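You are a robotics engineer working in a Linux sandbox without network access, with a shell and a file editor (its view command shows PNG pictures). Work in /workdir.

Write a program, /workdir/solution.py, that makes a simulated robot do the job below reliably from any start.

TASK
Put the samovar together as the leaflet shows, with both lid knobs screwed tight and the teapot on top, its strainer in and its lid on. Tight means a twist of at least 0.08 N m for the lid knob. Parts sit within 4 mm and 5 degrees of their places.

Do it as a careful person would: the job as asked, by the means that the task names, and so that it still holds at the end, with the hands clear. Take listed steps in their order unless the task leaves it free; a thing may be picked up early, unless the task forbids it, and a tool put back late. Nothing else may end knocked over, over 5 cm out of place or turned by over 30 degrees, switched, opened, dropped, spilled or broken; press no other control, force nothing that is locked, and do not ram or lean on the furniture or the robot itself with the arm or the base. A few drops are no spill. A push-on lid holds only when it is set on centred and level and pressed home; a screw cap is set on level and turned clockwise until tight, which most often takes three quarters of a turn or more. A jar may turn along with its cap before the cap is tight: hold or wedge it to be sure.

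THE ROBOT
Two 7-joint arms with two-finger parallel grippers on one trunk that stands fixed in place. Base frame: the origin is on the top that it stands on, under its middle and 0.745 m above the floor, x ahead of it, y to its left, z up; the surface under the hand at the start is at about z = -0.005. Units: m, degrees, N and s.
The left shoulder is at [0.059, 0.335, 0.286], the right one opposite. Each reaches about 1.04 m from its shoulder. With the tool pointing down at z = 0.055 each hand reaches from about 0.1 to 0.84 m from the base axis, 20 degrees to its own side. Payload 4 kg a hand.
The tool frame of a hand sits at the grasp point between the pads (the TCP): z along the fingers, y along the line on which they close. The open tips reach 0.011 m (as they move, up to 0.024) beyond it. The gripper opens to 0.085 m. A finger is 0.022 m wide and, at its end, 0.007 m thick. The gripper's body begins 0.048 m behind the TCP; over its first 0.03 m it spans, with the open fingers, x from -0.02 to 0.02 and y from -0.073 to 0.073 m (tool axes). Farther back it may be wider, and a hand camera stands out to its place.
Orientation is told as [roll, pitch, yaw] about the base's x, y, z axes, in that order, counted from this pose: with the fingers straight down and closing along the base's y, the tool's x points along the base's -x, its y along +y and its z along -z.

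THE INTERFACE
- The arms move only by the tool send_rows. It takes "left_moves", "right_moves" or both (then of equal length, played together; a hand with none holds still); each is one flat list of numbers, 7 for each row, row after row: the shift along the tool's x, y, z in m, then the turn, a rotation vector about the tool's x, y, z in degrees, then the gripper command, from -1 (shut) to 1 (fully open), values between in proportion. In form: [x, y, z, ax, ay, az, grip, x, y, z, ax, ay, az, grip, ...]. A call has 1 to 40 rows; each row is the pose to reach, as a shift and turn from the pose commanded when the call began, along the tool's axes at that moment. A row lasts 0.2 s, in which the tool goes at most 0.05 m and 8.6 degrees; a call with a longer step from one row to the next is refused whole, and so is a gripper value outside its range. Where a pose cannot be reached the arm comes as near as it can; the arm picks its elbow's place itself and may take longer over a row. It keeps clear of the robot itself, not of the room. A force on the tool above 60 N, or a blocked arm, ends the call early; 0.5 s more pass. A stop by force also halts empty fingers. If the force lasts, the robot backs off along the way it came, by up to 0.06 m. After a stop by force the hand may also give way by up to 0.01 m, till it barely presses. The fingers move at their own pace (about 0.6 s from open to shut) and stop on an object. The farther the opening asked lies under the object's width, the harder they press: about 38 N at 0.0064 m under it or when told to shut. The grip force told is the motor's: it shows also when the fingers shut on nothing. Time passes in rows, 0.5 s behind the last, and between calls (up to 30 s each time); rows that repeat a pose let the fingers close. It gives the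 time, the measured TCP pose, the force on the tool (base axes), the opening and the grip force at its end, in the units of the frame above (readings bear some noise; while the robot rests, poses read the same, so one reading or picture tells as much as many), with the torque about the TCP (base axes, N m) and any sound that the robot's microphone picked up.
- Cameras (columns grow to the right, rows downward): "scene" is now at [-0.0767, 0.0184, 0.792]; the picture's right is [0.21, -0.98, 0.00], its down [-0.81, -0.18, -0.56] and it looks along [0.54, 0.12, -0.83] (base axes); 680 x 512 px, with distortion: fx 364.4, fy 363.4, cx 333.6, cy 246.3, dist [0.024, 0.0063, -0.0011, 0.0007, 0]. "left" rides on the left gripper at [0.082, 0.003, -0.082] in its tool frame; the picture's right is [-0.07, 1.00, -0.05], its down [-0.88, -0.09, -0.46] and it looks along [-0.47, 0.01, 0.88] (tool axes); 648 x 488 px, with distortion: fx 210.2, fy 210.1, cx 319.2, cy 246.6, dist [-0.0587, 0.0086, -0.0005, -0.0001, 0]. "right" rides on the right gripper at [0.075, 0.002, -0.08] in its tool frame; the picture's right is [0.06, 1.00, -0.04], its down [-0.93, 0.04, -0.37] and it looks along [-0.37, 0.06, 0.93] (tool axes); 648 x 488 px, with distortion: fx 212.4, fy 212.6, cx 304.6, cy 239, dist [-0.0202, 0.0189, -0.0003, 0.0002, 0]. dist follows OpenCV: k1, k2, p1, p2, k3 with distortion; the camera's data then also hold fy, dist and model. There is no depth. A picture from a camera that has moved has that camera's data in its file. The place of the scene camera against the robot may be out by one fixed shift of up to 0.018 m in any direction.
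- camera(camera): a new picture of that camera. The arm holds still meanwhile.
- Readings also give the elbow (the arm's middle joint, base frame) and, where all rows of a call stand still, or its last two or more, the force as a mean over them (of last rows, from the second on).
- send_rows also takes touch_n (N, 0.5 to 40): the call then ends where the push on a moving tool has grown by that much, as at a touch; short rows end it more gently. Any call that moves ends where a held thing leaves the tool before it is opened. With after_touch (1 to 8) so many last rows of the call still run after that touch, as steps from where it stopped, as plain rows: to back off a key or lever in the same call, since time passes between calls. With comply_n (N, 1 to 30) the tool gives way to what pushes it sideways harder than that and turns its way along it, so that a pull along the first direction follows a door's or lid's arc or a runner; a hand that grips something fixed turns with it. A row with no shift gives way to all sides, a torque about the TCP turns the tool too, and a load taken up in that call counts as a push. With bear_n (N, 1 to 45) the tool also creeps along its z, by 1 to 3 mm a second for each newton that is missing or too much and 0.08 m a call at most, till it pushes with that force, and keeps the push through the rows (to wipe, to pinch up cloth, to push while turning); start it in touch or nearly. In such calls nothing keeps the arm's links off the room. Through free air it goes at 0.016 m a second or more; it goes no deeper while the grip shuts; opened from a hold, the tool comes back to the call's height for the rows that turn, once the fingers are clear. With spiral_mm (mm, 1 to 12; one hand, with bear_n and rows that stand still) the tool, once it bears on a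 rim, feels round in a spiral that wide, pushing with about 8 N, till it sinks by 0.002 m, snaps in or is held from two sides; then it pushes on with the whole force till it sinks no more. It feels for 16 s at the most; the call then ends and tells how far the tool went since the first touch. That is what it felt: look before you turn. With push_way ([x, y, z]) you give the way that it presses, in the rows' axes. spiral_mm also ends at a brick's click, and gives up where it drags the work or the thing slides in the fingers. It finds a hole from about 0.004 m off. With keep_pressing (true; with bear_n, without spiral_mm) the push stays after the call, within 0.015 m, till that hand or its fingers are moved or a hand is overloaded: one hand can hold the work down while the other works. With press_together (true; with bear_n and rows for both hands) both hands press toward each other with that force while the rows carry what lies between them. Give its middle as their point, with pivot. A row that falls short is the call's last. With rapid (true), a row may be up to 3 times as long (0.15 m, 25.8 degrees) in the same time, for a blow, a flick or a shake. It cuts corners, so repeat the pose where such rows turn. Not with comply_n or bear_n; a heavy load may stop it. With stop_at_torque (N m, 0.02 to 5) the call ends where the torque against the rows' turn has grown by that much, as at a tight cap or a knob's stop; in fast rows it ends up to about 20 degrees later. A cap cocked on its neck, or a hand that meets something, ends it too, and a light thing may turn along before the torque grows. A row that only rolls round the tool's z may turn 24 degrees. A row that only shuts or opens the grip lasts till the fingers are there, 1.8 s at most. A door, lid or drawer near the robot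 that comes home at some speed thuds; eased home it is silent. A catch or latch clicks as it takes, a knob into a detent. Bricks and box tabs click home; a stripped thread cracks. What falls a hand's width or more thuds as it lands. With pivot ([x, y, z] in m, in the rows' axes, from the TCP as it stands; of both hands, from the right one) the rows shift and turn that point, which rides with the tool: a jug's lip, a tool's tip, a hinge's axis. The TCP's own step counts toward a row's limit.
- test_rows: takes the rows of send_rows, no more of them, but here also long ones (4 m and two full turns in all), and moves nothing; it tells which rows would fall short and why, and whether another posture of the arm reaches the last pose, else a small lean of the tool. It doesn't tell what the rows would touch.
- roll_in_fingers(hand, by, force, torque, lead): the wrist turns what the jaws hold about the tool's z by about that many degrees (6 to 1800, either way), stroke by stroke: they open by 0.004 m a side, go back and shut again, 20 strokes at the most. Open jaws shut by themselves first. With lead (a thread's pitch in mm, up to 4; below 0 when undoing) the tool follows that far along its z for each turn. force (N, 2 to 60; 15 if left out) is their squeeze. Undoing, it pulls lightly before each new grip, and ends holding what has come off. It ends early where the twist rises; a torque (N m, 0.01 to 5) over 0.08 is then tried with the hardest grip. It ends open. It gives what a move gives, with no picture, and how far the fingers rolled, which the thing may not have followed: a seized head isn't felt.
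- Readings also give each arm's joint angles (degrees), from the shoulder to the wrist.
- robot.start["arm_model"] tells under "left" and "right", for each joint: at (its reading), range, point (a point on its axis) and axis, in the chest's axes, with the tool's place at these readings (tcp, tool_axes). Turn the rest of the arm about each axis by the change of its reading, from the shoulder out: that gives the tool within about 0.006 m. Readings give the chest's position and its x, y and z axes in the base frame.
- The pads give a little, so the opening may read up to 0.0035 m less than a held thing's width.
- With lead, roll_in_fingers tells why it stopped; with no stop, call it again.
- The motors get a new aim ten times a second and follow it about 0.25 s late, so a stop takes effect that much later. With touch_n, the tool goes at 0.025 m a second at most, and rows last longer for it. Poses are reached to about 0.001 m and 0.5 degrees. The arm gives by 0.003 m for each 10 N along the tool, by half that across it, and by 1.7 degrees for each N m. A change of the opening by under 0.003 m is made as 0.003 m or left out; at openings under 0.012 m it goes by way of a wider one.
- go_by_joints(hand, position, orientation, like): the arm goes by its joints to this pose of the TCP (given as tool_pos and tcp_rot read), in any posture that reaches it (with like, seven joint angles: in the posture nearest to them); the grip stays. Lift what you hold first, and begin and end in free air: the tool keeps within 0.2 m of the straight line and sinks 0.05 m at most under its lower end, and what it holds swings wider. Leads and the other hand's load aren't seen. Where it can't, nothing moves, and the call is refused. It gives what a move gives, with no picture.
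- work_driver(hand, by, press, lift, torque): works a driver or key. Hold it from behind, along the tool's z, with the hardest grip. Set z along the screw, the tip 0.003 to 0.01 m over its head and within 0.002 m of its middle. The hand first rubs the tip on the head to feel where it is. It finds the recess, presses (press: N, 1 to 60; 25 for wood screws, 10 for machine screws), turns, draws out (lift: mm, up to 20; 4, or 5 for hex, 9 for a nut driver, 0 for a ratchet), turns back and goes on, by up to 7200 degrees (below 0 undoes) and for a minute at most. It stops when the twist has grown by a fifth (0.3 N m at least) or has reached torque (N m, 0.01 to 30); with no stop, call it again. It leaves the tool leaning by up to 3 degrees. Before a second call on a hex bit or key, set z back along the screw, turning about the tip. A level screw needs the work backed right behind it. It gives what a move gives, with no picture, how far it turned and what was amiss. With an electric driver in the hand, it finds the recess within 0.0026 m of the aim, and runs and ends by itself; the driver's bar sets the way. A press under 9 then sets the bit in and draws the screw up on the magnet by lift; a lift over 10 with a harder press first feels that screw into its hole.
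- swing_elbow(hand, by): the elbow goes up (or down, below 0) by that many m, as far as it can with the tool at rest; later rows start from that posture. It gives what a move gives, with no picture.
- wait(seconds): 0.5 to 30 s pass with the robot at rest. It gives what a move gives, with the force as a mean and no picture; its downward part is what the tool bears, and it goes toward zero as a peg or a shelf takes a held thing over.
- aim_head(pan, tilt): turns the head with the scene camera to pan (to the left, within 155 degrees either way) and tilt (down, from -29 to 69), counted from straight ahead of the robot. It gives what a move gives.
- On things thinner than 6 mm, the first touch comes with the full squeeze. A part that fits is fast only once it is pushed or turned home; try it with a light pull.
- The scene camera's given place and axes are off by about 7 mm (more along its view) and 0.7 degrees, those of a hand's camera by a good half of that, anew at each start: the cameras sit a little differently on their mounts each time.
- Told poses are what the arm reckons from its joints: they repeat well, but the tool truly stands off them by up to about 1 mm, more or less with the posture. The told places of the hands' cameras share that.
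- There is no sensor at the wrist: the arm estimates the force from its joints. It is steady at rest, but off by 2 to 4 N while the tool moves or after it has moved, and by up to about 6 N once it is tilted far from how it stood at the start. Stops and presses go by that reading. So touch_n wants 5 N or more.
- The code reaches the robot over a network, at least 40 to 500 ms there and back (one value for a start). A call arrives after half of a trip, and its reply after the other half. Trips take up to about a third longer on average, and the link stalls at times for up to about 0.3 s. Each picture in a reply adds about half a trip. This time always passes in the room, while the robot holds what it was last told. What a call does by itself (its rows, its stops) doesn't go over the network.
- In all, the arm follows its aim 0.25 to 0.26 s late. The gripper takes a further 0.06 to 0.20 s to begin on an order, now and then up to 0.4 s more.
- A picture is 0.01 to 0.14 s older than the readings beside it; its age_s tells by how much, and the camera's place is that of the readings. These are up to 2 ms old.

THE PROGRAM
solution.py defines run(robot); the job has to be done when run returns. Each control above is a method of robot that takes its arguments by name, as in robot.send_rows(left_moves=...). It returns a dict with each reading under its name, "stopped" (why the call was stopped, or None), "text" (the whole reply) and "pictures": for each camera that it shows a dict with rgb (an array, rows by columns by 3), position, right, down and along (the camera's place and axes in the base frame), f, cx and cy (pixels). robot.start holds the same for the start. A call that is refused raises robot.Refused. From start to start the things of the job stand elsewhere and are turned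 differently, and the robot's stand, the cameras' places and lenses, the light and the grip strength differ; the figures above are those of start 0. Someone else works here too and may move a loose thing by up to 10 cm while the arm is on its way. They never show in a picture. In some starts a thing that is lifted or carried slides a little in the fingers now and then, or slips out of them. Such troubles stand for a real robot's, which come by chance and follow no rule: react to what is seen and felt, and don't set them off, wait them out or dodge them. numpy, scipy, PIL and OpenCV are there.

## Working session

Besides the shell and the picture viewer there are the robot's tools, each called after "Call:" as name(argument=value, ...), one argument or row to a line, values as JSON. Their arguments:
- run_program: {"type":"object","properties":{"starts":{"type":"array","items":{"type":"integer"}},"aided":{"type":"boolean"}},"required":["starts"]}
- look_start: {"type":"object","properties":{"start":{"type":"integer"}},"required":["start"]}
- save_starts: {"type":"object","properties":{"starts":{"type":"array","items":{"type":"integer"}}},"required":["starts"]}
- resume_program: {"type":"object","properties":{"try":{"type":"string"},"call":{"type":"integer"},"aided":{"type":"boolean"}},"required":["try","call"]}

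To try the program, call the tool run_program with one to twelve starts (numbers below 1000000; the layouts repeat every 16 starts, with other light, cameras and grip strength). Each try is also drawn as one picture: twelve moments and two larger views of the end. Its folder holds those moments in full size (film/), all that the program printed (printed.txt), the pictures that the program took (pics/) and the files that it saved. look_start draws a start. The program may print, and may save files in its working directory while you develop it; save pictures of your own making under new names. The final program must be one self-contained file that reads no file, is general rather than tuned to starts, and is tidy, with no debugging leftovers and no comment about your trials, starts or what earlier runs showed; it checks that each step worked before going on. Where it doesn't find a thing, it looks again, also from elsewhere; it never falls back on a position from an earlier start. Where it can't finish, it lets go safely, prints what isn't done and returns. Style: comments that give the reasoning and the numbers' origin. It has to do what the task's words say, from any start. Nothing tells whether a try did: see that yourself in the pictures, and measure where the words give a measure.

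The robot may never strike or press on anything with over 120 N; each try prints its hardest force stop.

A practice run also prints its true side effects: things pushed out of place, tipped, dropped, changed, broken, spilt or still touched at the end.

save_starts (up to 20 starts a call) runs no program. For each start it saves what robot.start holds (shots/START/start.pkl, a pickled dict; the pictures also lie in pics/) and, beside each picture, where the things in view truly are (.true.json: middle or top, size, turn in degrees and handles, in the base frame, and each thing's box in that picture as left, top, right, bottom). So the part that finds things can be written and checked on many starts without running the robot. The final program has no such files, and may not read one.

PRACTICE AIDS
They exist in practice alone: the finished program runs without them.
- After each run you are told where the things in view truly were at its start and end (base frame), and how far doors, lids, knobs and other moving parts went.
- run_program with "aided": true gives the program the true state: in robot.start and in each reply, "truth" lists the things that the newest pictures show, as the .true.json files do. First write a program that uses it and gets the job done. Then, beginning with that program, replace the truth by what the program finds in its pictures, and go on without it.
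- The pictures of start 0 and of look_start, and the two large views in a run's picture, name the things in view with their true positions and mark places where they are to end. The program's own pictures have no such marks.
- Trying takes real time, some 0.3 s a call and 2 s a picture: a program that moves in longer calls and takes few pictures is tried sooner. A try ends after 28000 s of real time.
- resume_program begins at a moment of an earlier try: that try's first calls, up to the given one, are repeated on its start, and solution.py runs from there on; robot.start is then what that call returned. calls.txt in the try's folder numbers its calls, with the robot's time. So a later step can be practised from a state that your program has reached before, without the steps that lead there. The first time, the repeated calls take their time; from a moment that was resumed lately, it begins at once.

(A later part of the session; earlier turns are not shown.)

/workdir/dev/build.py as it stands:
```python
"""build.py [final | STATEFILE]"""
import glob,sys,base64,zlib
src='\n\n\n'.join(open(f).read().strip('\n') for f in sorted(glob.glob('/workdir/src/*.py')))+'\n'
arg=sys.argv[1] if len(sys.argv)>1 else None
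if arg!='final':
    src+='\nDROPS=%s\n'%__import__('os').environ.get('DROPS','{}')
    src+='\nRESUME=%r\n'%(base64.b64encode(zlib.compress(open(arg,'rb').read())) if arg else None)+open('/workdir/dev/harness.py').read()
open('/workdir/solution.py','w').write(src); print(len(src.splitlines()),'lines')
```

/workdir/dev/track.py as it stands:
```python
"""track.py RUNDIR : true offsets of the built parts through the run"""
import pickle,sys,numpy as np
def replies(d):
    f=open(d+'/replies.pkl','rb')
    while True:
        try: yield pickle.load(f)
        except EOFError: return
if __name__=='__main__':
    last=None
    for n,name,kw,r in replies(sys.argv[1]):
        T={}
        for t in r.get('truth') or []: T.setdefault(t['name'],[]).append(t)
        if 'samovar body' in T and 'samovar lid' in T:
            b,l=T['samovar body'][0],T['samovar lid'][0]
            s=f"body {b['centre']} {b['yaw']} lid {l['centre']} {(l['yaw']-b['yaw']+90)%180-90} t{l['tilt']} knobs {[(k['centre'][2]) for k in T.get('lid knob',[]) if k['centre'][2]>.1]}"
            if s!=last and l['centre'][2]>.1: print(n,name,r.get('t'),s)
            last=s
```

```bash
cd /workdir && sed -n 300,570p src/80_job.py; cat dev/harness.py
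```

```text
        return best_plan(scene, arms, part, part.pose, known, rough_grips(part)), False

    def prepare(self, part):
        """Plans a part's next move on what the arm that makes it has measured itself."""
        for _ in range(6):
            plan, last = self.next_move(part)
            arm = plan.arm if plan else self.handiest(part.middle)
            if plan and last and part not in self.built and self.studied != (arm, self.seats[part].mate):
                self.study_seat(arm, part)
            elif not part.views or plan and part.views[0].camera != arm.name:
                (self.inspect if part in self.built else self.study)(arm, part)
            else:
                break
        if not plan:
            part.views = []
            raise Trouble(f"no hand can take the {part.kind.name} where it lies")
        return plan, last

    # ---- Handling ----

    def feel(self, arm, tool, step, force):
        """Moves straight to a pose, or to the first touch on the way. Tells whether it touched."""
        stopped = arm.play(between(arm.aim, tool, step), touch_n=force)
        if stopped and "force" not in stopped:
            raise Trouble(f"the {arm.name} arm stopped: {stopped}")
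        return bool(stopped)

    def confirm(self, arm, thing):
        """Makes sure with one more picture that a thing is still where it was measured."""
        if not still_there(self.look(arm), thing, self.scene.others(thing)):
            raise Trouble(f"the {thing.kind.name} has shifted") if thing in self.built else thing.lost()

    def close_on(self, arm, thing, grasp):
        arm.grip(0)
        if abs(arm.opening - grasp.width) > 0.0035:
            raise Trouble(f"the fingers shut to {arm.opening * 1000:.0f} mm on the {thing.kind.name}")

    def pick(self, arm, thing, grasp, centred):
        """Takes hold of a thing. If it has to be `centred`, it is first pinched crosswise."""
        scene, tool, opening = self.scene, thing.pose @ grasp.pose, grasp.width + GAPE
        first = tool
        if centred:
            solids = Solids(scene.obstacles(thing)), Solids(scene.floor())
            worths = {side: comfort(arm, tool[None] @ turn(z=side))[0]
                      + min(room(arm, tool @ turn(z=side * k), grasp.width, GAPE, *solids) for k in (0.3, 0.6, 1))
                      for side in (-90, 90)}
            if max(worths.values()) > -math.inf:
                first = tool @ turn(z=max(worths, key=worths.get))
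        thing.views = []
        thing.tries.append((arm, tool))
        self.travel(arm, first @ shift(z=-BACK), opening)
        self.confirm(arm, thing)
        arm.width = opening - LOOSE
        if self.feel(arm, first, 0.005, 10):
            raise Trouble(f"the fingers met something on their way to the {thing.kind.name}")
        self.confirm(arm, thing)
        if first is not tool:
            self.close_on(arm, thing, grasp)
            arm.grip(grasp.width + LOOSE)
            arm.go(tool)
        self.close_on(arm, thing, grasp)
        # The pads centre and align the thing; in their own plane it stays where it was.
        x, _, z = carry(inverse(arm.pose), tool[:3, 3]) * [first is tool, 0, 1]
        arm.held, arm.hold, arm.width = thing, shift(x, 0, z) @ inverse(grasp.pose), arm.opening
        arm.source = self.way_out(arm), tool

    def way_out(self, arm):
        """Where the held thing is free: straight above, or else back along the fingers, from under an overhang."""
        solids, points = self.obstacles(arm), arm.points()
        for back in (0, 0.03, 0.06, 0.09, 0.12):
            tool = shift(z=0.006 if back else LIFT) @ arm.aim @ shift(z=-back)
            if all(arm.gap(shift(z=up) @ tool, points, solids) > 0.005 for up in (0, 0.03, 0.06, 0.09)):
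                return tool
        return shift(z=LIFT) @ arm.aim

    def bring(self, arm, tool):
        """Lifts the held thing and brings the tool to a pose."""
        arm.go(self.way_out(arm), 0.012)
        self.travel(arm, tool)

    def check_hold(self, arm):
        """Sees how the thing now sits in the fingers; it may have slid on the way."""
        view, thing = self.look(arm), arm.held
        shape, pads = thing.kind.shape, arm.pose @ shift(z=0.015)
        kept = fit([view], shape, arm.pose @ arm.hold, pads, PINCHED, (), 0.002)
        slid = fit([view], shape, fit([view], shape, kept, pads, SLID, (), 0.008), pads, SLID, (), 0.003)
        pose = max(kept, slid, key=lambda pose: likeness([view], shape, pose) + 0.12 * (pose is kept))
        if abs(arm.opening - arm.width) > 0.0035 or likeness([view], shape, pose) < 0.3:
            raise Trouble(f"the {thing.kind.name} does not sit in the fingers as it should")
        arm.hold = inverse(arm.pose) @ pose
        return view

    def lower(self, arm, goal, height):
        """Lowers the held thing from a height to its goal, by touch. Gives how far short of it it stopped."""
        tool = goal @ inverse(arm.hold)
        arm.go(shift(z=height) @ tool, 0.003)
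        tool = shift(*(arm.aim - arm.pose)[:2, 3]) @ tool  # friction keeps the arm up to 1 mm off its aim
        arm.go(shift(z=height - 0.001) @ tool)
        self.feel(arm, shift(z=-0.0015) @ tool, 0.002, 6)
        return (arm.pose @ arm.hold)[2, 3] - goal[2, 3]

    def let_go(self, arm):
        """Opens the fingers and draws them back."""
        if arm.held:
            arm.held.pose, arm.held = arm.pose @ arm.hold, None
        width, arm.width = arm.width, None
        arm.grip(width + LOOSE)
        arm.go(arm.aim @ shift(z=-BACK), 0.012)

    def set_down(self, arm, goal):
        """Sets the held thing down on the board."""
        self.bring(arm, shift(z=2 * SLIDE) @ goal @ inverse(arm.hold))
        self.check_hold(arm)
        if self.lower(arm, goal, SLIDE) > SLIDE:
            raise Trouble(f"the {arm.held.kind.name} met something over the board")
        self.let_go(arm)

    def seat(self, arm, goal):
        """Sets the held part on the samovar. Where it stops on a rim, it is lifted and tried a little aside."""
        scene, part = self.scene, arm.held
        depth = self.seats[part].depth
        if part.kind is KNOB:
            goal, depth = shift(z=THREAD) @ goal, depth - THREAD
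        self.bring(arm, shift(z=depth + 2 * SLIDE) @ goal @ inverse(arm.hold))
        view = self.check_hold(arm)
        if not self.built and not still_there(view, scene.body, [Thing(part.kind, arm.pose @ arm.hold)]):
            raise Trouble("the body has shifted")  # while it is bare, it is a loose thing like the others
        asides = [*circle(0.0009, 0, 6), *circle(0.0017, 0, 12)] if part.kind is KNOB else circle(0.0015, 0, 5)
        for aside in [np.zeros(3), *asides]:
            if self.lower(arm, shift(*aside) @ goal, depth + SLIDE) < 0.004 * self.leeway(part):
                return self.count_on(part)
        raise Trouble(f"the {part.kind.name} does not go down to its seat")

    def run_down(self, arm):
        """Runs the knob between the fingers down to half a turn short of tight, and ends open.

        These strokes keep to one axis. The wrist's own wander by a few mm, and would drag the loose lid along.
        """
        angle, left = arm.posture(arm.aim)[6], 360 * THREAD / PITCH - 180
        middle = arm.aim @ turn(z=-angle)  # with the last joint at 0

        def stroke(begin, end, lead):
            angles = np.linspace(begin, end, math.ceil(abs(end - begin) / 8.4) + 1)
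            return [middle @ shift(z=lead * (a - begin) / 360) @ turn(z=a) for a in angles]

        while left > 30:
            by = np.clip(STROKE - angle, 0, left)
            # Turning back, the joint's own friction shows as up to 0.3 N m.
            left = 0 if arm.play(stroke(angle, angle + by, PITCH), stop_at_torque=0.42) else left - by
            middle = middle @ shift(z=PITCH * by / 360)
            arm.grip(arm.width + LOOSE)
            angle = -STROKE if left > 30 else -80
            arm.play(stroke(heading((inverse(middle) @ arm.aim)[:, 0]), angle, 0))
            if left > 30:
                arm.grip(arm.width - 0.003)

    def screw(self, arm):
        """Screws the knob between the fingers tight.

        The wrist is asked for twice the task's 0.08 N m, since the arm only estimates it.
        """
        knob, arm.held = arm.held, None
        knob.pose = self.due(knob)
        self.run_down(arm)
        if not any("twist" in (arm.command("roll_in_fingers", by=720, force=20, torque=0.16, lead=PITCH * 1000)["stopped"] or "")
                   for _ in range(2)):
            raise Trouble("the knob did not come tight")
        self.tight.add(knob)
        # The twist turns the loose lid a degree or two. A pinch along its rim draws the knob back in line.
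        arm.grip(arm.width + LOOSE)
        lid = self.due(self.scene.lid)
        place = carry(lid, self.seats[knob].place)
        tools = [arm.aim @ turn(z=wrap(heading(arm.aim[:, 0]) - heading(lid[:, 0]) + flip)) for flip in (0, 180)]
        tool = min(tools, key=lambda tool: abs(arm.posture(tool)[6]) + angle_apart(arm.aim, tool))
        arm.go(moved_to(tool, (*place[:2], tool[2, 3])))
        arm.grip(arm.width - 0.002)

    # ---- The steps ----

    def advance(self, part):
        """Makes a part's next move toward its place."""
        body = self.scene.body
        if body.pose is None:
            self.seek(body)
            for other in self.built:
                other.pose, other.views = self.due(other), []
        if part.pose is None:
            self.seek(part)
        if part in self.built and not part.views:
            return self.inspect(self.busy or self.handiest(part.middle), part)
        (_, arm, grasp, goal), last = self.prepare(part)
        self.pick(arm, part, grasp, last and part.kind is KNOB)
        if not last:
            return self.set_down(arm, goal)
        self.studied = None
        self.goes[part] += 1
        if part not in self.built:
            self.seat(arm, goal)
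        elif part.kind is not KNOB:  # it is only a little off, and is set right without leaving its seat
            self.lower(arm, self.due(part), 0.003)
        if part.kind is KNOB:
            self.screw(arm)
        self.let_go(arm)
        for knob in self.tight if part.kind is LID else ():
            knob.pose = self.due(knob)

    def recover(self):
        """After a trouble: gets the hand empty and clear, and notes what has to be looked at again."""
        arm, self.studied = self.busy, None
        self.built = [part for part in self.built if part.pose is not None]
        self.tight &= set(self.built)
        if arm is None or arm.width is None:
            return
        thing = arm.held
        if thing:
            arm.grip(0)
            if arm.opening < 0.002:
                arm.held = arm.width = None
                return self.note_fall(thing, arm.pose @ arm.hold)
            # It is still held, but maybe not as it was: it goes back where it came from, by touch.
            self.bring(arm, arm.source[0])
            self.feel(arm, arm.source[1], 0.003, 7)
        self.let_go(arm)

    def note_fall(self, thing, pose):
        """A thing has slipped out. From over its seat it may have fallen into it, and it may have hit others."""
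        thing.pose = pose
        if math.dist(pose[:2, 3], self.scene.body.pose[:2, 3]) < 0.2:
            for part in self.built:
                part.views = []
        if math.dist(pose[:2, 3], self.due(thing)[:2, 3]) < 0.025:
            thing.pose = moved_to(levelled(pose), self.due(thing)[:3, 3])
            self.count_on(thing)
        else:
            thing.lost()

    def undone(self):
        return [part for part in self.seats if not self.sits(part)]

    def assemble(self):
        """Works on the first part that does not sit, until all do or one has used up its moves."""
        self.get_bearings()
        moves = collections.Counter()
        while self.undone():
            part = self.undone()[0]
            moves[part] += 1
            if moves[part] > 16:
                raise Trouble(f"the {part.kind.name} could not be put in its place")
            if not attempt(self.advance, part) and not any(attempt(self.recover) for _ in range(3)):
                raise Trouble("the hand could not be got free")


def attempt(step, *arguments):
    """Tells whether a step went through without trouble."""
    try:
        step(*arguments)
    except Trouble as trouble:
        print(f"Trouble: {trouble}.")
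        return False
    return True


def run(robot):
    job = Job(robot)
    attempt(job.assemble)
    if job.busy and attempt(job.recover):
        attempt(job.park, job.busy)
    undone = ", ".join(part.kind.name for part in job.undone()) if job.seats else "all steps"
    print(f"Not done: {undone}." if undone else "The samovar is put together.")

# ---- development harness (not part of the final program) ----
import pickle, time, base64, zlib, traceback
np.set_printoptions(precision=4, suppress=True, linewidth=200)
_LOG=open('log.txt','w'); _CALLS=open('replies.pkl','wb'); _S=dict(n=0,t=0.0,truth={},job=None,depth=0,pics=0)
NAMES={'body':'samovar body','lid':'samovar lid','teapot':'dotted teapot','crown':'samovar crown','strainer':'tea strainer','leaflet':'samovar leaflet'}
def log(*a): print(f"{_S['n']:4d} {_S['t']:6.1f}"+' '*_S['depth'],*a,file=_LOG,flush=True)
_print=print
def print(*a,**k):
    _print(*a,**k)
    if 'file' not in k: log('PRINT',*a)
def _true_pose(t):
    p=shift(*t['centre'])@turn(z=t['yaw'])@turn(y=-t['tilt'])@shift(z=-t['size'][2]/2)
    return p@shift(y={'samovar body':0.0355,'samovar leaflet':-0.0965}.get(t['name'],0))
def err(kind,P):
    ts=_S['truth'].get(NAMES.get(kind.name,kind.name))
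    if P is None: return 'None'
    if not ts: return f'{carry(P,kind.middle)} tilt {tilt_of(P):.1f}'
    mid=lambda t:carry(_true_pose(t),kind.middle)
    t=min(ts,key=lambda t:np.linalg.norm(mid(t)-carry(P,kind.middle)))
    return f"err{((carry(P,kind.middle)-mid(t))*1000).round(1)} tilt {tilt_of(P):.1f}/{t['tilt']}"+(f" yaw {wrap(heading(P[:,0])-t['yaw'],kind.period):.1f}" if kind.period else '')
class Logged:
    def __init__(s,robot):
        s.r=robot; s.Refused=robot.Refused; s.start=robot.start; s.note('start',{},robot.start)
    def note(s,name,kw,r):
        slim={k:v for k,v in r.items() if k!='pictures'}
        slim['pictures']={c:{**p,'rgb':cv2.imencode('.png',np.asarray(p['rgb'],np.uint8),[cv2.IMWRITE_PNG_COMPRESSION,1])[1]} for c,p in (r.get('pictures') or {}).items()}
        pickle.dump((_S['n'],name,kw,slim),_CALLS); _CALLS.flush(); _S['t']=r.get('t',_S['t'])
        seen={}
        for t in r.get('truth') or []: seen.setdefault(t['name'],[]).append(t)
        if name=='camera': _S['truth'].update(seen)
        if r.get('stopped') or r.get('heard'): log('!',name,(r.get('stopped') or '')[:150],r.get('heard') or '',r.get('fingers rolled',''))
    def __getattr__(s,name):
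        def call(**kw):
            _S['n']+=1; key=next((k for k in kw if k.endswith('_moves')),None); forced=False
            if name=='send_rows' and _S.get('drop') and len(kw[key])>7*7:
                rows=np.reshape(kw[key],(-1,7)); k=int(_S['rng'].integers(1,max(2,min(len(rows)-4,24)))); rows=rows[:k+4]; rows[k:,6]=1
                kw[key]=rows.ravel().tolist(); _S['drop']=False; forced=True
            r=getattr(s.r,name)(**kw)
            if forced: r={**r,'stopped':'practice drop'}
            s.note(name,kw,r); return r
        return call
def _state(j):
    ix=lambda t:j.scene.things.index(t)
    return dict(n=_S['n'],mounts=j.mounts,board=j.scene.board,tints=j.scene.tints,poses=[t.pose for t in j.scene.things],built=[ix(t) for t in j.built],tight=[ix(t) for t in getattr(j,'tight',[])],
                busy=j.busy and j.busy.name,arms=[(a.aim,a.asked,a.held and ix(a.held),a.hold,a.width) for a in j.arms])
def _restore(j,st):
    j.mounts=st['mounts']; sc=Scene(st['board'],[],j.fixtures()); sc.tints=st['tints']; j.scene=sc; j.seats=seats_of(sc)
    for t,p in zip(sc.things,st['poses']): t.pose=p
    j.built=[sc.things[i] for i in st['built']]; j.tight={sc.things[i] for i in st['tight']};
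    for t in j.built[:-1]: t.views=[collections.namedtuple('V','camera')('old')]
    j.busy=next((a for a in j.arms if a.name==st['busy']),None)
    for a,(aim,asked,held,hold,width) in zip(j.arms,st['arms']): a.aim,a.asked,a.held,a.hold,a.width=aim,asked,held and sc.things[held],hold,width
    _S['n']=st['n']
def _word(x):
    if isinstance(x,Arm): return x.name
    if isinstance(x,Thing): return x.kind.name
    if isinstance(x,Grasp): return f'grasp(w{x.width} tilt {lean_of(x.pose):.0f})'
    if isinstance(x,Plan): return f'plan({x.worth:.0f} {x.arm.name} {_word(x.grasp)} to {x.goal[:3,3].round(3)} tilt {tilt_of(x.goal):.0f})'
    if isinstance(x,(tuple,list)): return ' '.join(map(_word,x))
    if isinstance(x,(float,np.floating)): return f'{x:.4f}'
    return str(x) if isinstance(x,(bool,int,str,np.bool_)) else ''
_lk=likeness
def likeness(*a,**k):
    _S['like']=_lk(*a,**k); return _S['like']
def _trace(name,after=None):
    f=getattr(Job,name,None)
    if f is None: return
    def g(j,*a,**k):
        if name =='advance': pickle.dump(_state(j),open(f"state{_S['n']:04d}.pkl",'wb')); log('==',name,_word(a))
        t0=time.process_time(); _S['like']=-1; pre=a[0].hold if name=='check_hold' else None
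        try: r=f(j,*a,**k)
        except Trouble as e: log(name,_word(a),'TROUBLE',e,'like %.2f'%_S['like']); raise
        if name not in('advance',): log(name,_word(a),'->',_word(r),after(j,*a,**({'pre':pre} if pre is not None else {})) if after else '',f'[{time.process_time()-t0:.0f}s]'*(time.process_time()-t0>3))
        return r
    setattr(Job,name,g)
_q=lambda a:f'q{(a.joints*a.signs).round().astype(int)} F{np.array(a.reply[a.name+"_force"])}'
_trace('advance'); _trace('prepare'); _trace('recover'); _trace('note_fall',lambda j,t,p:f'at {p[:3,3]}'); _trace('seek',lambda j,t:err(t.kind,t.pose)+' like %.2f'%_S['like'])
_trace('get_bearings',lambda j:''.join(f'\n      {t.kind.name} {err(t.kind,t.pose)}' for t in j.scene.things))
_trace('study',lambda j,a,t:err(t.kind,t.pose)+' like %.2f'%_lk(t.views,t.kind.shape,t.pose,j.scene.others(t)))
_trace('level',lambda j,t,v:err(t.kind,t.pose)+' like %.2f'%_S['like'])
def _offs(j): return ' '.join('%s:%.1f/%.1f'%(t.kind.name[:3],1000*math.hypot(*o[:2,3]),heading(o[:,0])) for t in j.built for o in [inverse(j.due(t))@t.pose])
_trace('study_seat',lambda j,a,p:'base '+err(j.seats[p].base.kind,j.seats[p].base.pose))
_trace('inspect',lambda j,a,p:_offs(j))
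_pa=Scene.pin_askew
def _pin(s,t,v,*a):
    r=_pa(s,t,v,*a); log('pin_askew',t.kind.name,r,err(t.kind,t.pose),'like %.2f'%_lk(v,t.kind.shape,t.pose,s.others(t))); return r
Scene.pin_askew=_pin
_st=still_there
def still_there(v,t,o):
    r=_st(v,t,o); P=fit([v],t.kind.shape,t.pose,shift(*t.middle),SEATED,o); log('still_there',t.kind.name,r,'%.1f mm like %.2f'%(1000*distance(P,t.pose),_lk([v],t.kind.shape,P,o))); return r
_trace('close_on',lambda j,a,t,g:f'{a.opening} '+_q(a))
_trace('check_hold',lambda j,a,pre:err(a.held.kind,a.pose@a.hold)+' like %.2f'%_S['like']+f' moved {((carry(a.hold,a.held.kind.middle)-carry(pre,a.held.kind.middle))*1000).round(1)} {turn_of(a.hold@inverse(pre)).round(1)}')
_trace('lower',lambda j,a,g,h:f'off {((a.pose@a.hold-g)[:2,3]*1000).round(1)} '+_q(a))
_trace('screw',lambda j,a,*r:_q(a)+f' z {a.pose[2,3]:.4f}')
_pick=Job.pick
def _p(j,a,*r): _pick(j,a,*r); j.look(a); log('REF',a.name,a.held.kind.name,a.hold.round(5).tolist().__repr__().replace(' ',''))
Job.pick=_p
_bring=Job.bring
def _b(j,a,t):
    name=a.held.kind.name; done=_S.setdefault('dropped',collections.Counter())
    _S['drop']=done[name]<1+(name=='lid knob') and _S['rng'].random()<DROPS.get(name,0); done[name]+=_S['drop']
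    try: _bring(j,a,t)
    finally: _S['drop']=False
Job.bring=_b
_trace('run_down',lambda j,a:_q(a))
_run=run
def run(robot):
    t0=time.time(); robot=Logged(robot); _S['rng']=np.random.default_rng(int(np.asarray(robot.start['pictures']['scene']['rgb'],np.int64).sum()))
    if RESUME:
        Job.get_bearings=lambda j:_restore(j,pickle.loads(zlib.decompress(base64.b64decode(RESUME))))
    try: _run(robot)
    except Exception: log(traceback.format_exc()); _print(traceback.format_exc()[-600:])
    log('END real %.0f s, cpu %.0f s'%(time.time()-t0,time.process_time()))
```

```bash
cd /workdir && cp -r src tmp/src_024 && python3 dev/build.py final && grep -c DROPS solution.py; cat dev/lab.py; cat dev/lg.sh; ls dev; du -sh runs; df -h . | tail -1
```

```text
1852 lines
0
"""Offline bench: loads the sources as one module."""
import glob,sys,pickle,time,types,os
sys.path.insert(0,'/workdir/dev')
for _f in sorted(glob.glob('/workdir/src/*.py')): exec(compile(open(_f).read(),_f,'exec'))
from tools import sheet,truth,load
np.set_printoptions(precision=4,suppress=True,linewidth=170)
def tool_of(r,n):
    p=shift(*r[n+'_tool_pos']); p[:3,:3]=Rotation.from_euler('xyz',r[n+'_tcp_rot'],degrees=True).as_matrix(); return p@FINGERS_DOWN
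def view_of(f,mounts=None):
    c=load(f); n=c.get('cam')
    if n is None:
        n=min(('left','right'),key=lambda h:np.linalg.norm(np.array(c['read'][h+'_tool_pos'])-c['position']))
    m=(mounts or {}).get(n,np.eye(4))
    v=View(n,c,m) if n=='scene' else View(n,c,m,tool_of(c['read'],n),c['read'][n+'_gripper_width'])
    v.truth=c.get('truth'); v.file=f; v.read=c.get('read'); return v
def survey_of(n,mounts=None): return [view_of(f,mounts) for f in sorted(glob.glob(f'/workdir/data/s{n}/v*.pkl'))]
def true_pose(t):
    p=shift(*t['centre'])@turn(z=t['yaw'])@turn(y=-t['tilt'])@shift(z=-t['size'][2]/2)
    if t['name']=='samovar body': p=p@shift(y=0.0355)
    return p
def cal(n): return load(f'/workdir/data/cal{n}.pkl')
def crop(v,centre,size,px=400,marks=(),gamma=0.75,upright=True):
    """A virtual camera from the same eye, aimed at centre."""
    z=unit(centre-v.eye); x=unit(np.cross(z,UP)) if abs(z[2])<0.97 and upright else unit(np.cross(v.pose[:3,1],z)); y=np.cross(z,x)
    t=(np.arange(px)-px/2+.5)*size/px; P=centre+t[None,:,None]*x+t[:,None,None]*y
    im=cv2.remap(v.rgb,v.project(P).astype(np.float32),None,cv2.INTER_CUBIC)
    im=np.ascontiguousarray((255*(im.clip(0,255)/255.)**gamma).astype(np.uint8)[:,:,::-1]); d=np.linalg.norm(centre-v.eye)
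    for pts,col in marks:
        q=pts-v.eye; q=q/(q@z)[:,None]*d
        for a,b in zip(q@x/size*px+px/2-.5,q@y/size*px+px/2-.5): cv2.circle(im,(int(a*16),int(b*16)),14,col,-1,cv2.LINE_AA,4)
    return im
def truths(V):
    T={(t['name'],tuple(t['centre'])):t for v in V for t in v.truth or []}; d={}
    for k in sorted(T): d.setdefault(k[0],[]).append(T[k])
    return d
NAMES={'body':'samovar body','lid':'samovar lid','teapot':'dotted teapot','crown':'samovar crown','strainer':'tea strainer','leaflet':'samovar leaflet'}
def error(kind,P,T):
    ts=T[NAMES.get(kind.name,kind.name)]; off=shift(y=-0.0965*(kind.name=='leaflet'))
    mid=lambda t:carry(true_pose(t)@off,kind.middle)
    t=min(ts,key=lambda t:np.linalg.norm(mid(t)-carry(P,kind.middle)))
    return (carry(P,kind.middle)-mid(t))*1000,tilt_of(P)-t['tilt'],wrap(heading(P[:,0])-t['yaw'],kind.period) if kind.period else 0
from track import replies
def run_views(d,want=None):
    """call number -> View, for a try's folder"""
    st=load(sorted(glob.glob(d+'/state*.pkl'))[0]); out={}; last=None
    for n,name,kw,r in replies(d):
        if 'left_tool_pos' in r: last=r
        if name=='camera' and (want is None or n in want):
            c=kw['camera']; p=dict(r['pictures'][c]); p['rgb']=cv2.imdecode(p['rgb'],1)
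            v=View(c,p,st['mounts'][c]) if c=='scene' else View(c,p,st['mounts'][c],tool_of(last,c),last[c+'_gripper_width'])
            v.truth=r.get('truth'); out[n]=v
    return out
KINDS={k.name:k for k in (BODY,LID,CROWN,TEAPOT,STRAINER,TEAPOT_LID,TAP,KNOB,BLOCK,LEAFLET)}
#!/bin/bash
# lg.sh RUN FROM TO
awk -v a=$2 -v b=$3 '$1+0>=a && $1+0<=b' runs/$1/log.txt | grep -v " level \|REF\|PRINT\|== adv\|advance .*TROUBLE\|prepare .*TROUBLE\|recover\|study_seat\|still_there .* True\|^      " | sed -E 's/^ *([0-9]+) +[0-9.]+ /\1 /; s/ q\[.*//; s/; the commanded.*//; s/  +/ /g' | cut -c1-150
base.py
build.py
dry.py
e1.py
e2.py
e3.py
e4.py
e5.py
e6.py
e7.py
e8.py
ed.py
fake.py
falls.py
harness.py
kin_test.py
lab.py
lg.sh
mc.py
mfit.py
models.py
slides.py
tmp_parts.py
tools.py
track.py
6.3G	runs
/dev/vda        252G  7.8G   74G  10% /
```

Call:
run_program(
  starts=[300],
)

```text
start 300: the program ran to its end; ended at 820 s after 431 calls; force stops 0; side effects: none; picture: runs/025_start300/film.png
truly, at the start (base frame, m): tap handle middle [0.411, 0.274, 0.041], turned -112.0 degrees; samovar lid middle [0.572, -0.154, 0.027], turned 114.0 degrees; samovar crown middle [0.319, 0.223, 0.034], turned -81.0 degrees; dotted teapot middle [0.193, 0.08, 0.045], turned 155.0 degrees; tea strainer middle [0.307, 0.351, 0.028], turned -7.0 degrees; teapot lid middle [0.728, -0.057, 0.023], turned 72.0 degrees; lid knob middle [0.54, 0.105, 0.021], turned 149.0 degrees; lid knob middle [0.744, -0.243, 0.012], turned 91.0 degrees; samovar body middle [0.42, 0.008, 0.089], turned 137.0 degrees; blue board middle [0.436, 0.026, 0.004], turned 137.0 degrees; wooden block middle [0.432, 0.174, 0.019], turned -133.0 degrees
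truly, at the end (base frame, m): tap handle middle [0.479, 0.07, 0.113], turned -43.0 degrees; samovar lid middle [0.394, -0.017, 0.18], turned 136.0 degrees; samovar crown middle [0.395, -0.017, 0.197], turned -140.0 degrees; dotted teapot middle [0.395, -0.017, 0.242], turned 136.0 degrees; tea strainer middle [0.395, -0.018, 0.267], turned -27.0 degrees; teapot lid middle [0.396, -0.018, 0.294], turned 95.0 degrees; lid knob middle [0.439, -0.06, 0.187], turned -119.0 degrees; lid knob middle [0.349, 0.026, 0.187], turned -122.0 degrees; gherkin middle [0.034, -0.55, 0.167], turned -93.0 degrees; samovar leaflet middle [0.399, -0.378, 0.132], turned 126.0 degrees; gherkin middle [0.019, -0.525, 0.169], turned -53.0 degrees; open gherkin jar middle [0.013, -0.545, 0.179], turned -133.0 degrees; gherkin middle [0.008, -0.565, 0.166], turned -133.0 degrees; gherkin middle [-0.007, -0.539, 0.17], turned -13.0 degrees
Trouble: the lid knob is not where it was.
The samovar is put together.
```

View /workdir/runs/025_start300/film.png

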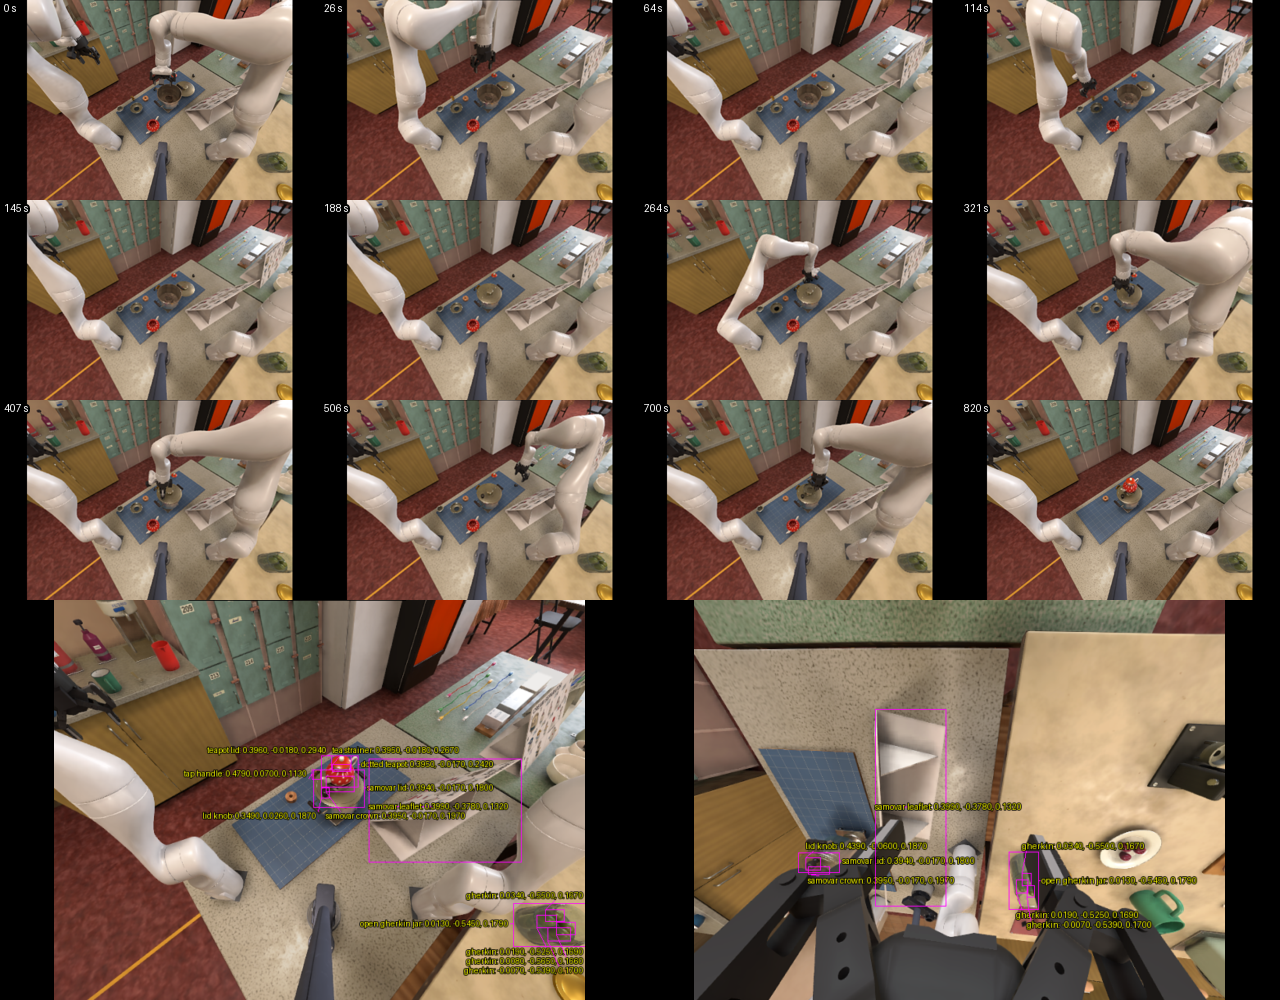

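```bash
cd /workdir && ls runs/025_start300 runs/024_start243 | head -50; cat dev/track.py dev/tools.py | head -80; dev/lg.sh 024_start243 500 760 | head -80
```

```text
runs/024_start243:
calls.txt
film
film.png
log.txt
pics
printed.txt
replies.pkl
solution.py
state0033.pkl
state0062.pkl
state0066.pkl
state0086.pkl
state0090.pkl
state0113.pkl
state0129.pkl
state0162.pkl
state0188.pkl
state0250.pkl
state0254.pkl
state0270.pkl
state0309.pkl
state0333.pkl
state0396.pkl
state0400.pkl
state0414.pkl
state0418.pkl
state0422.pkl
state0426.pkl
state0430.pkl
state0434.pkl
state0471.pkl
state0498.pkl
state0502.pkl
state0520.pkl
state0524.pkl
state0540.pkl
state0544.pkl
state0548.pkl
state0552.pkl
state0556.pkl
state0568.pkl
state0615.pkl
state0625.pkl
state0661.pkl
state0674.pkl
state0691.pkl
state0738.pkl
state0757.pkl
state0772.pkl
"""track.py RUNDIR : true offsets of the built parts through the run"""
import pickle,sys,numpy as np
def replies(d):
    f=open(d+'/replies.pkl','rb')
    while True:
        try: yield pickle.load(f)
        except EOFError: return
if __name__=='__main__':
    last=None
    for n,name,kw,r in replies(sys.argv[1]):
        T={}
        for t in r.get('truth') or []: T.setdefault(t['name'],[]).append(t)
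        if 'samovar body' in T and 'samovar lid' in T:
            b,l=T['samovar body'][0],T['samovar lid'][0]
            s=f"body {b['centre']} {b['yaw']} lid {l['centre']} {(l['yaw']-b['yaw']+90)%180-90} t{l['tilt']} knobs {[(k['centre'][2]) for k in T.get('lid knob',[]) if k['centre'][2]>.1]}"
            if s!=last and l['centre'][2]>.1: print(n,name,r.get('t'),s)
            last=s
import pickle,numpy as np,cv2,glob
from base import *
def load(p): return pickle.load(open(p,'rb'))
def camR(c): return np.array([c['right'],c['down'],c['along']])
def proj(c,P):
    q=(np.asarray(P,float)-c['position'])@camR(c).T
    x=q[...,0]/q[...,2]; y=q[...,1]/q[...,2]; k1,k2,p1,p2,k3=c['dist']; r=x*x+y*y
    s=1+k1*r+k2*r*r+k3*r**3
    return np.stack([c['f']*(x*s+2*p1*x*y+p2*(r+2*x*x))+c['cx'], c['fy']*(y*s+p1*(r+2*y*y)+2*p2*x*y)+c['cy']],-1)
def plane(c,o,ex,ey,w,h,res):
    u=(np.arange(int(w/res))+.5)*res-w/2; v=(np.arange(int(h/res))+.5)*res-h/2
    P=np.array(o)+u[None,:,None]*np.array(ex)+v[:,None,None]*np.array(ey)
    m=proj(c,P).astype(np.float32)
    return cv2.remap(np.ascontiguousarray(c['rgb'][:,:,::-1]),m[...,0],m[...,1],cv2.INTER_CUBIC)
def sheet(ims,path,cols=3,labels=None):
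    h=max(i.shape[0] for i in ims); w=max(i.shape[1] for i in ims)
    rows=(len(ims)+cols-1)//cols; S=np.zeros((rows*h,cols*w,3),np.uint8)
    for k,i in enumerate(ims):
        if i.ndim==2: i=cv2.cvtColor(i,cv2.COLOR_GRAY2BGR)
        i=np.ascontiguousarray(i).copy()
        if labels: cv2.putText(i,str(labels[k]),(4,14),0,0.45,(0,255,255),1)
        S[k//cols*h:k//cols*h+i.shape[0],k%cols*w:k%cols*w+i.shape[1]]=i
    cv2.imwrite(path,S)
def sideview(c,ctr,w,h,res,grid=0.01):
    d=np.array(ctr)-c['position']; d[2]=0; d=unit(d); ex=np.cross(d,[0,0,1.])
    im=plane(c,ctr,ex,[0,0,-1],w,h,res); return ticks(im,res,grid)
def ticks(im,res,grid=0.01):
    H,W=im.shape[:2]; s=grid/res
    for i in range(-30,31):
        for j in range(-30,31):
            x,y=int(W/2+i*s),int(H/2+j*s)
            if 0<=x<W and 0<=y<H: cv2.circle(im,(x,y),2 if i==j==0 else 1,(0,255,0),-1)
    return im
import json
def truth(s):
    th={}
    for c in ['scene','left','right']:
        for t in json.load(open(f'/workdir/shots/{s}/pics/000_{c}.true.json'))['things']:
            th[(t['name'],tuple(t['centre']))]=t
    d={}
    for k in sorted(th): d.setdefault(k[0],[]).append(th[k])
    return d
502 pin_askew crown True err[-0.1 0.4 -0.3] tilt 0.5/0 like 0.78
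502 inspect left crown -> tap:1.4/0.0 lid:1.1/-1.5 lid:0.4/0.0 lid:0.3/0.0 cro:0.5/0.0 
506 study left teapot -> err[-0.4 -0.3 0.8] tilt 0.1/0 yaw 0.4 like 0.53 
506 prepare teapot -> plan(125 left grasp(w0.0555 tilt 0) to [ 0.415 -0.061 0.197] tilt 0) True 
511 close_on left teapot grasp(w0.0555 tilt 0) -> 0.0568
515 check_hold left -> err[ 0.6 -0.7 0.9] tilt 0.3/0 yaw -0.4 like 0.55 moved [0.1 0.4 0. ] [-0.1 0. 0.4] 
518 lower left 0.0240 -> 0.0004 off [ 0.1 -0.3]
524 pin_askew teapot True err[ 0.2 -0.1 0.5] tilt 0.9/0 yaw 0.4 like 0.57
524 inspect left teapot -> tap:1.3/0.4 lid:0.8/-1.5 lid:0.6/0.0 lid:0.2/-0.0 cro:1.7/0.0 tea:2.2/0.3 
530 study left strainer -> err[-0. 0.1 0.5] tilt 0.1/0 like 0.76 
530 prepare strainer -> plan(98 left grasp(w0.0535 tilt 0) to [ 0.415 -0.06 0.239] tilt 0) True 
536 close_on left strainer grasp(w0.0535 tilt 0) -> 0.0543
539 ! send_rows practice drop thud 
540 note_fall strainer -> at [ 0.5262 -0.1342 0.2913] 
544 pin_askew tap handle True err[-1. -0.3 1.1] tilt 0.4/0 yaw -0.6 like 0.65
544 inspect left tap handle -> tap:0.2/-0.2 lid:0.3/-1.4 lid:1.1/0.0 lid:0.7/0.0 cro:1.5/0.0 tea:1.2/-0.0 
548 pin_askew lid knob True err[-0.1 0.4 -0.3] tilt 0.5/0 like 0.93
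548 inspect left lid knob -> tap:1.1/0.1 lid:1.1/-1.3 lid:0.1/-0.0 lid:0.8/-0.0 cro:2.3/0.0 tea:1.3/0.7 
552 pin_askew lid knob True err[-0.4 -0.4 -0.3] tilt 0.8/0 like 0.81
552 inspect left lid knob -> tap:1.0/0.3 lid:0.4/-1.5 lid:0.8/0.0 lid:0.2/-0.0 cro:0.2/0.0 tea:1.2/0.5 
556 pin_askew teapot True err[ 0.5 -0.2 1.2] tilt 0.1/0 yaw 0.2 like 0.53
556 inspect left teapot -> tap:1.0/1.0 lid:0.8/-1.2 lid:0.3/0.0 lid:0.8/-0.0 cro:1.6/0.0 tea:2.2/0.3 
563 seek strainer -> err[-46.6 172.5 4.2] tilt 75.1/180 like 0.20 [5s]
568 pin_askew strainer False err[-46.6 172.5 4.2] tilt 75.1/180 like -0.04
568 study left strainer TROUBLE the strainer is not where it was like 0.14
602 seek strainer -> err[-328.6 392.2 -11. ] tilt 179.7/180 like 0.15 [40s]
608 study right strainer -> err[-330.6 403.9 -7.7] tilt 179.9/180 like 0.41 
608 prepare strainer -> plan(-44 right grasp(w0.0415 tilt 135) to [ 0.644 -0.044 0.019] tilt 75) False [16s]
613 close_on right strainer grasp(w0.0415 tilt 135) TROUBLE the fingers shut to 14 mm on the strainer like -1.00
615 study right strainer TROUBLE the strainer is not where it was like -1.00
625 seek strainer -> err[-329. 406.7 -8.9] tilt 179.4/180 like 0.24 [6s]
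625 study right strainer TROUBLE the strainer is not where it was like -1.00
633 seek strainer -> err[-338.2 395.1 -8.9] tilt 0.2/180 like 0.18 [5s]
644 pin_askew strainer True err[-331.8 406.3 -37.8] tilt 2.8/180 like 0.59
644 study right strainer -> err[-331.8 406.3 -37.8] tilt 2.8/180 like 0.59 
644 prepare strainer -> plan(77 right grasp(w0.0535 tilt 15) to [ 0.415 -0.06 0.239] tilt 0) True [4s]
650 close_on right strainer grasp(w0.0535 tilt 15) -> 0.0557
654 check_hold right TROUBLE the strainer does not sit in the fingers as it should like 0.25
671 pin_askew strainer True err[-343.1 421.6 -26.9] tilt 15.3/180 like 0.65
671 study right strainer -> err[-343.1 421.6 -26.9] tilt 15.3/180 like 0.65 
671 prepare strainer -> plan(42 right grasp(w0.0535 tilt 45) to [ 0.644 -0.026 0. ] tilt 0) False [5s]
674 still_there strainer False 6.8 mm like 0.20
681 seek strainer -> err[-337.2 397.4 -8.7] tilt 0.2/180 like 0.21 
691 pin_askew strainer True err[-335. 411.9 -35.6] tilt 25.7/180 like 0.51
691 study right strainer -> err[-335. 411.9 -35.6] tilt 25.7/180 like 0.51 
691 study right strainer TROUBLE the strainer is not where it was like -1.00
703 seek strainer -> err[-337.8 393.3 -6.6] tilt 0.1/180 like 0.25 [7s]
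714 pin_askew strainer True err[-331.6 406.6 -37.9] tilt 2.5/180 like 0.63
714 study right strainer -> err[-331.6 406.6 -37.9] tilt 2.5/180 like 0.63 
723 pin_askew strainer True err[-330.9 405.9 -38.3] tilt 1.5/180 like 0.47
723 study left strainer -> err[-330.9 405.9 -38.3] tilt 1.5/180 like 0.47 
723 prepare strainer -> plan(48 left grasp(w0.0535 tilt 30) to [ 0.415 -0.06 0.239] tilt 0) True [6s]
728 close_on left strainer grasp(w0.0535 tilt 30) -> 0.0557
732 check_hold left TROUBLE the strainer does not sit in the fingers as it should like 0.21
749 pin_askew strainer True err[-356.1 430.7 -31.2] tilt 17.2/180 like 0.58
749 study right strainer -> err[-356.1 430.7 -31.2] tilt 17.2/180 like 0.58 
749 prepare strainer -> plan(-3 right grasp(w0.0535 tilt 45) to [ 0.644 -0.026 0. ] tilt 0) False [4s]
755 close_on right strainer grasp(w0.0535 tilt 45) TROUBLE the fingers shut to 0 mm on the strainer like -1.00
```

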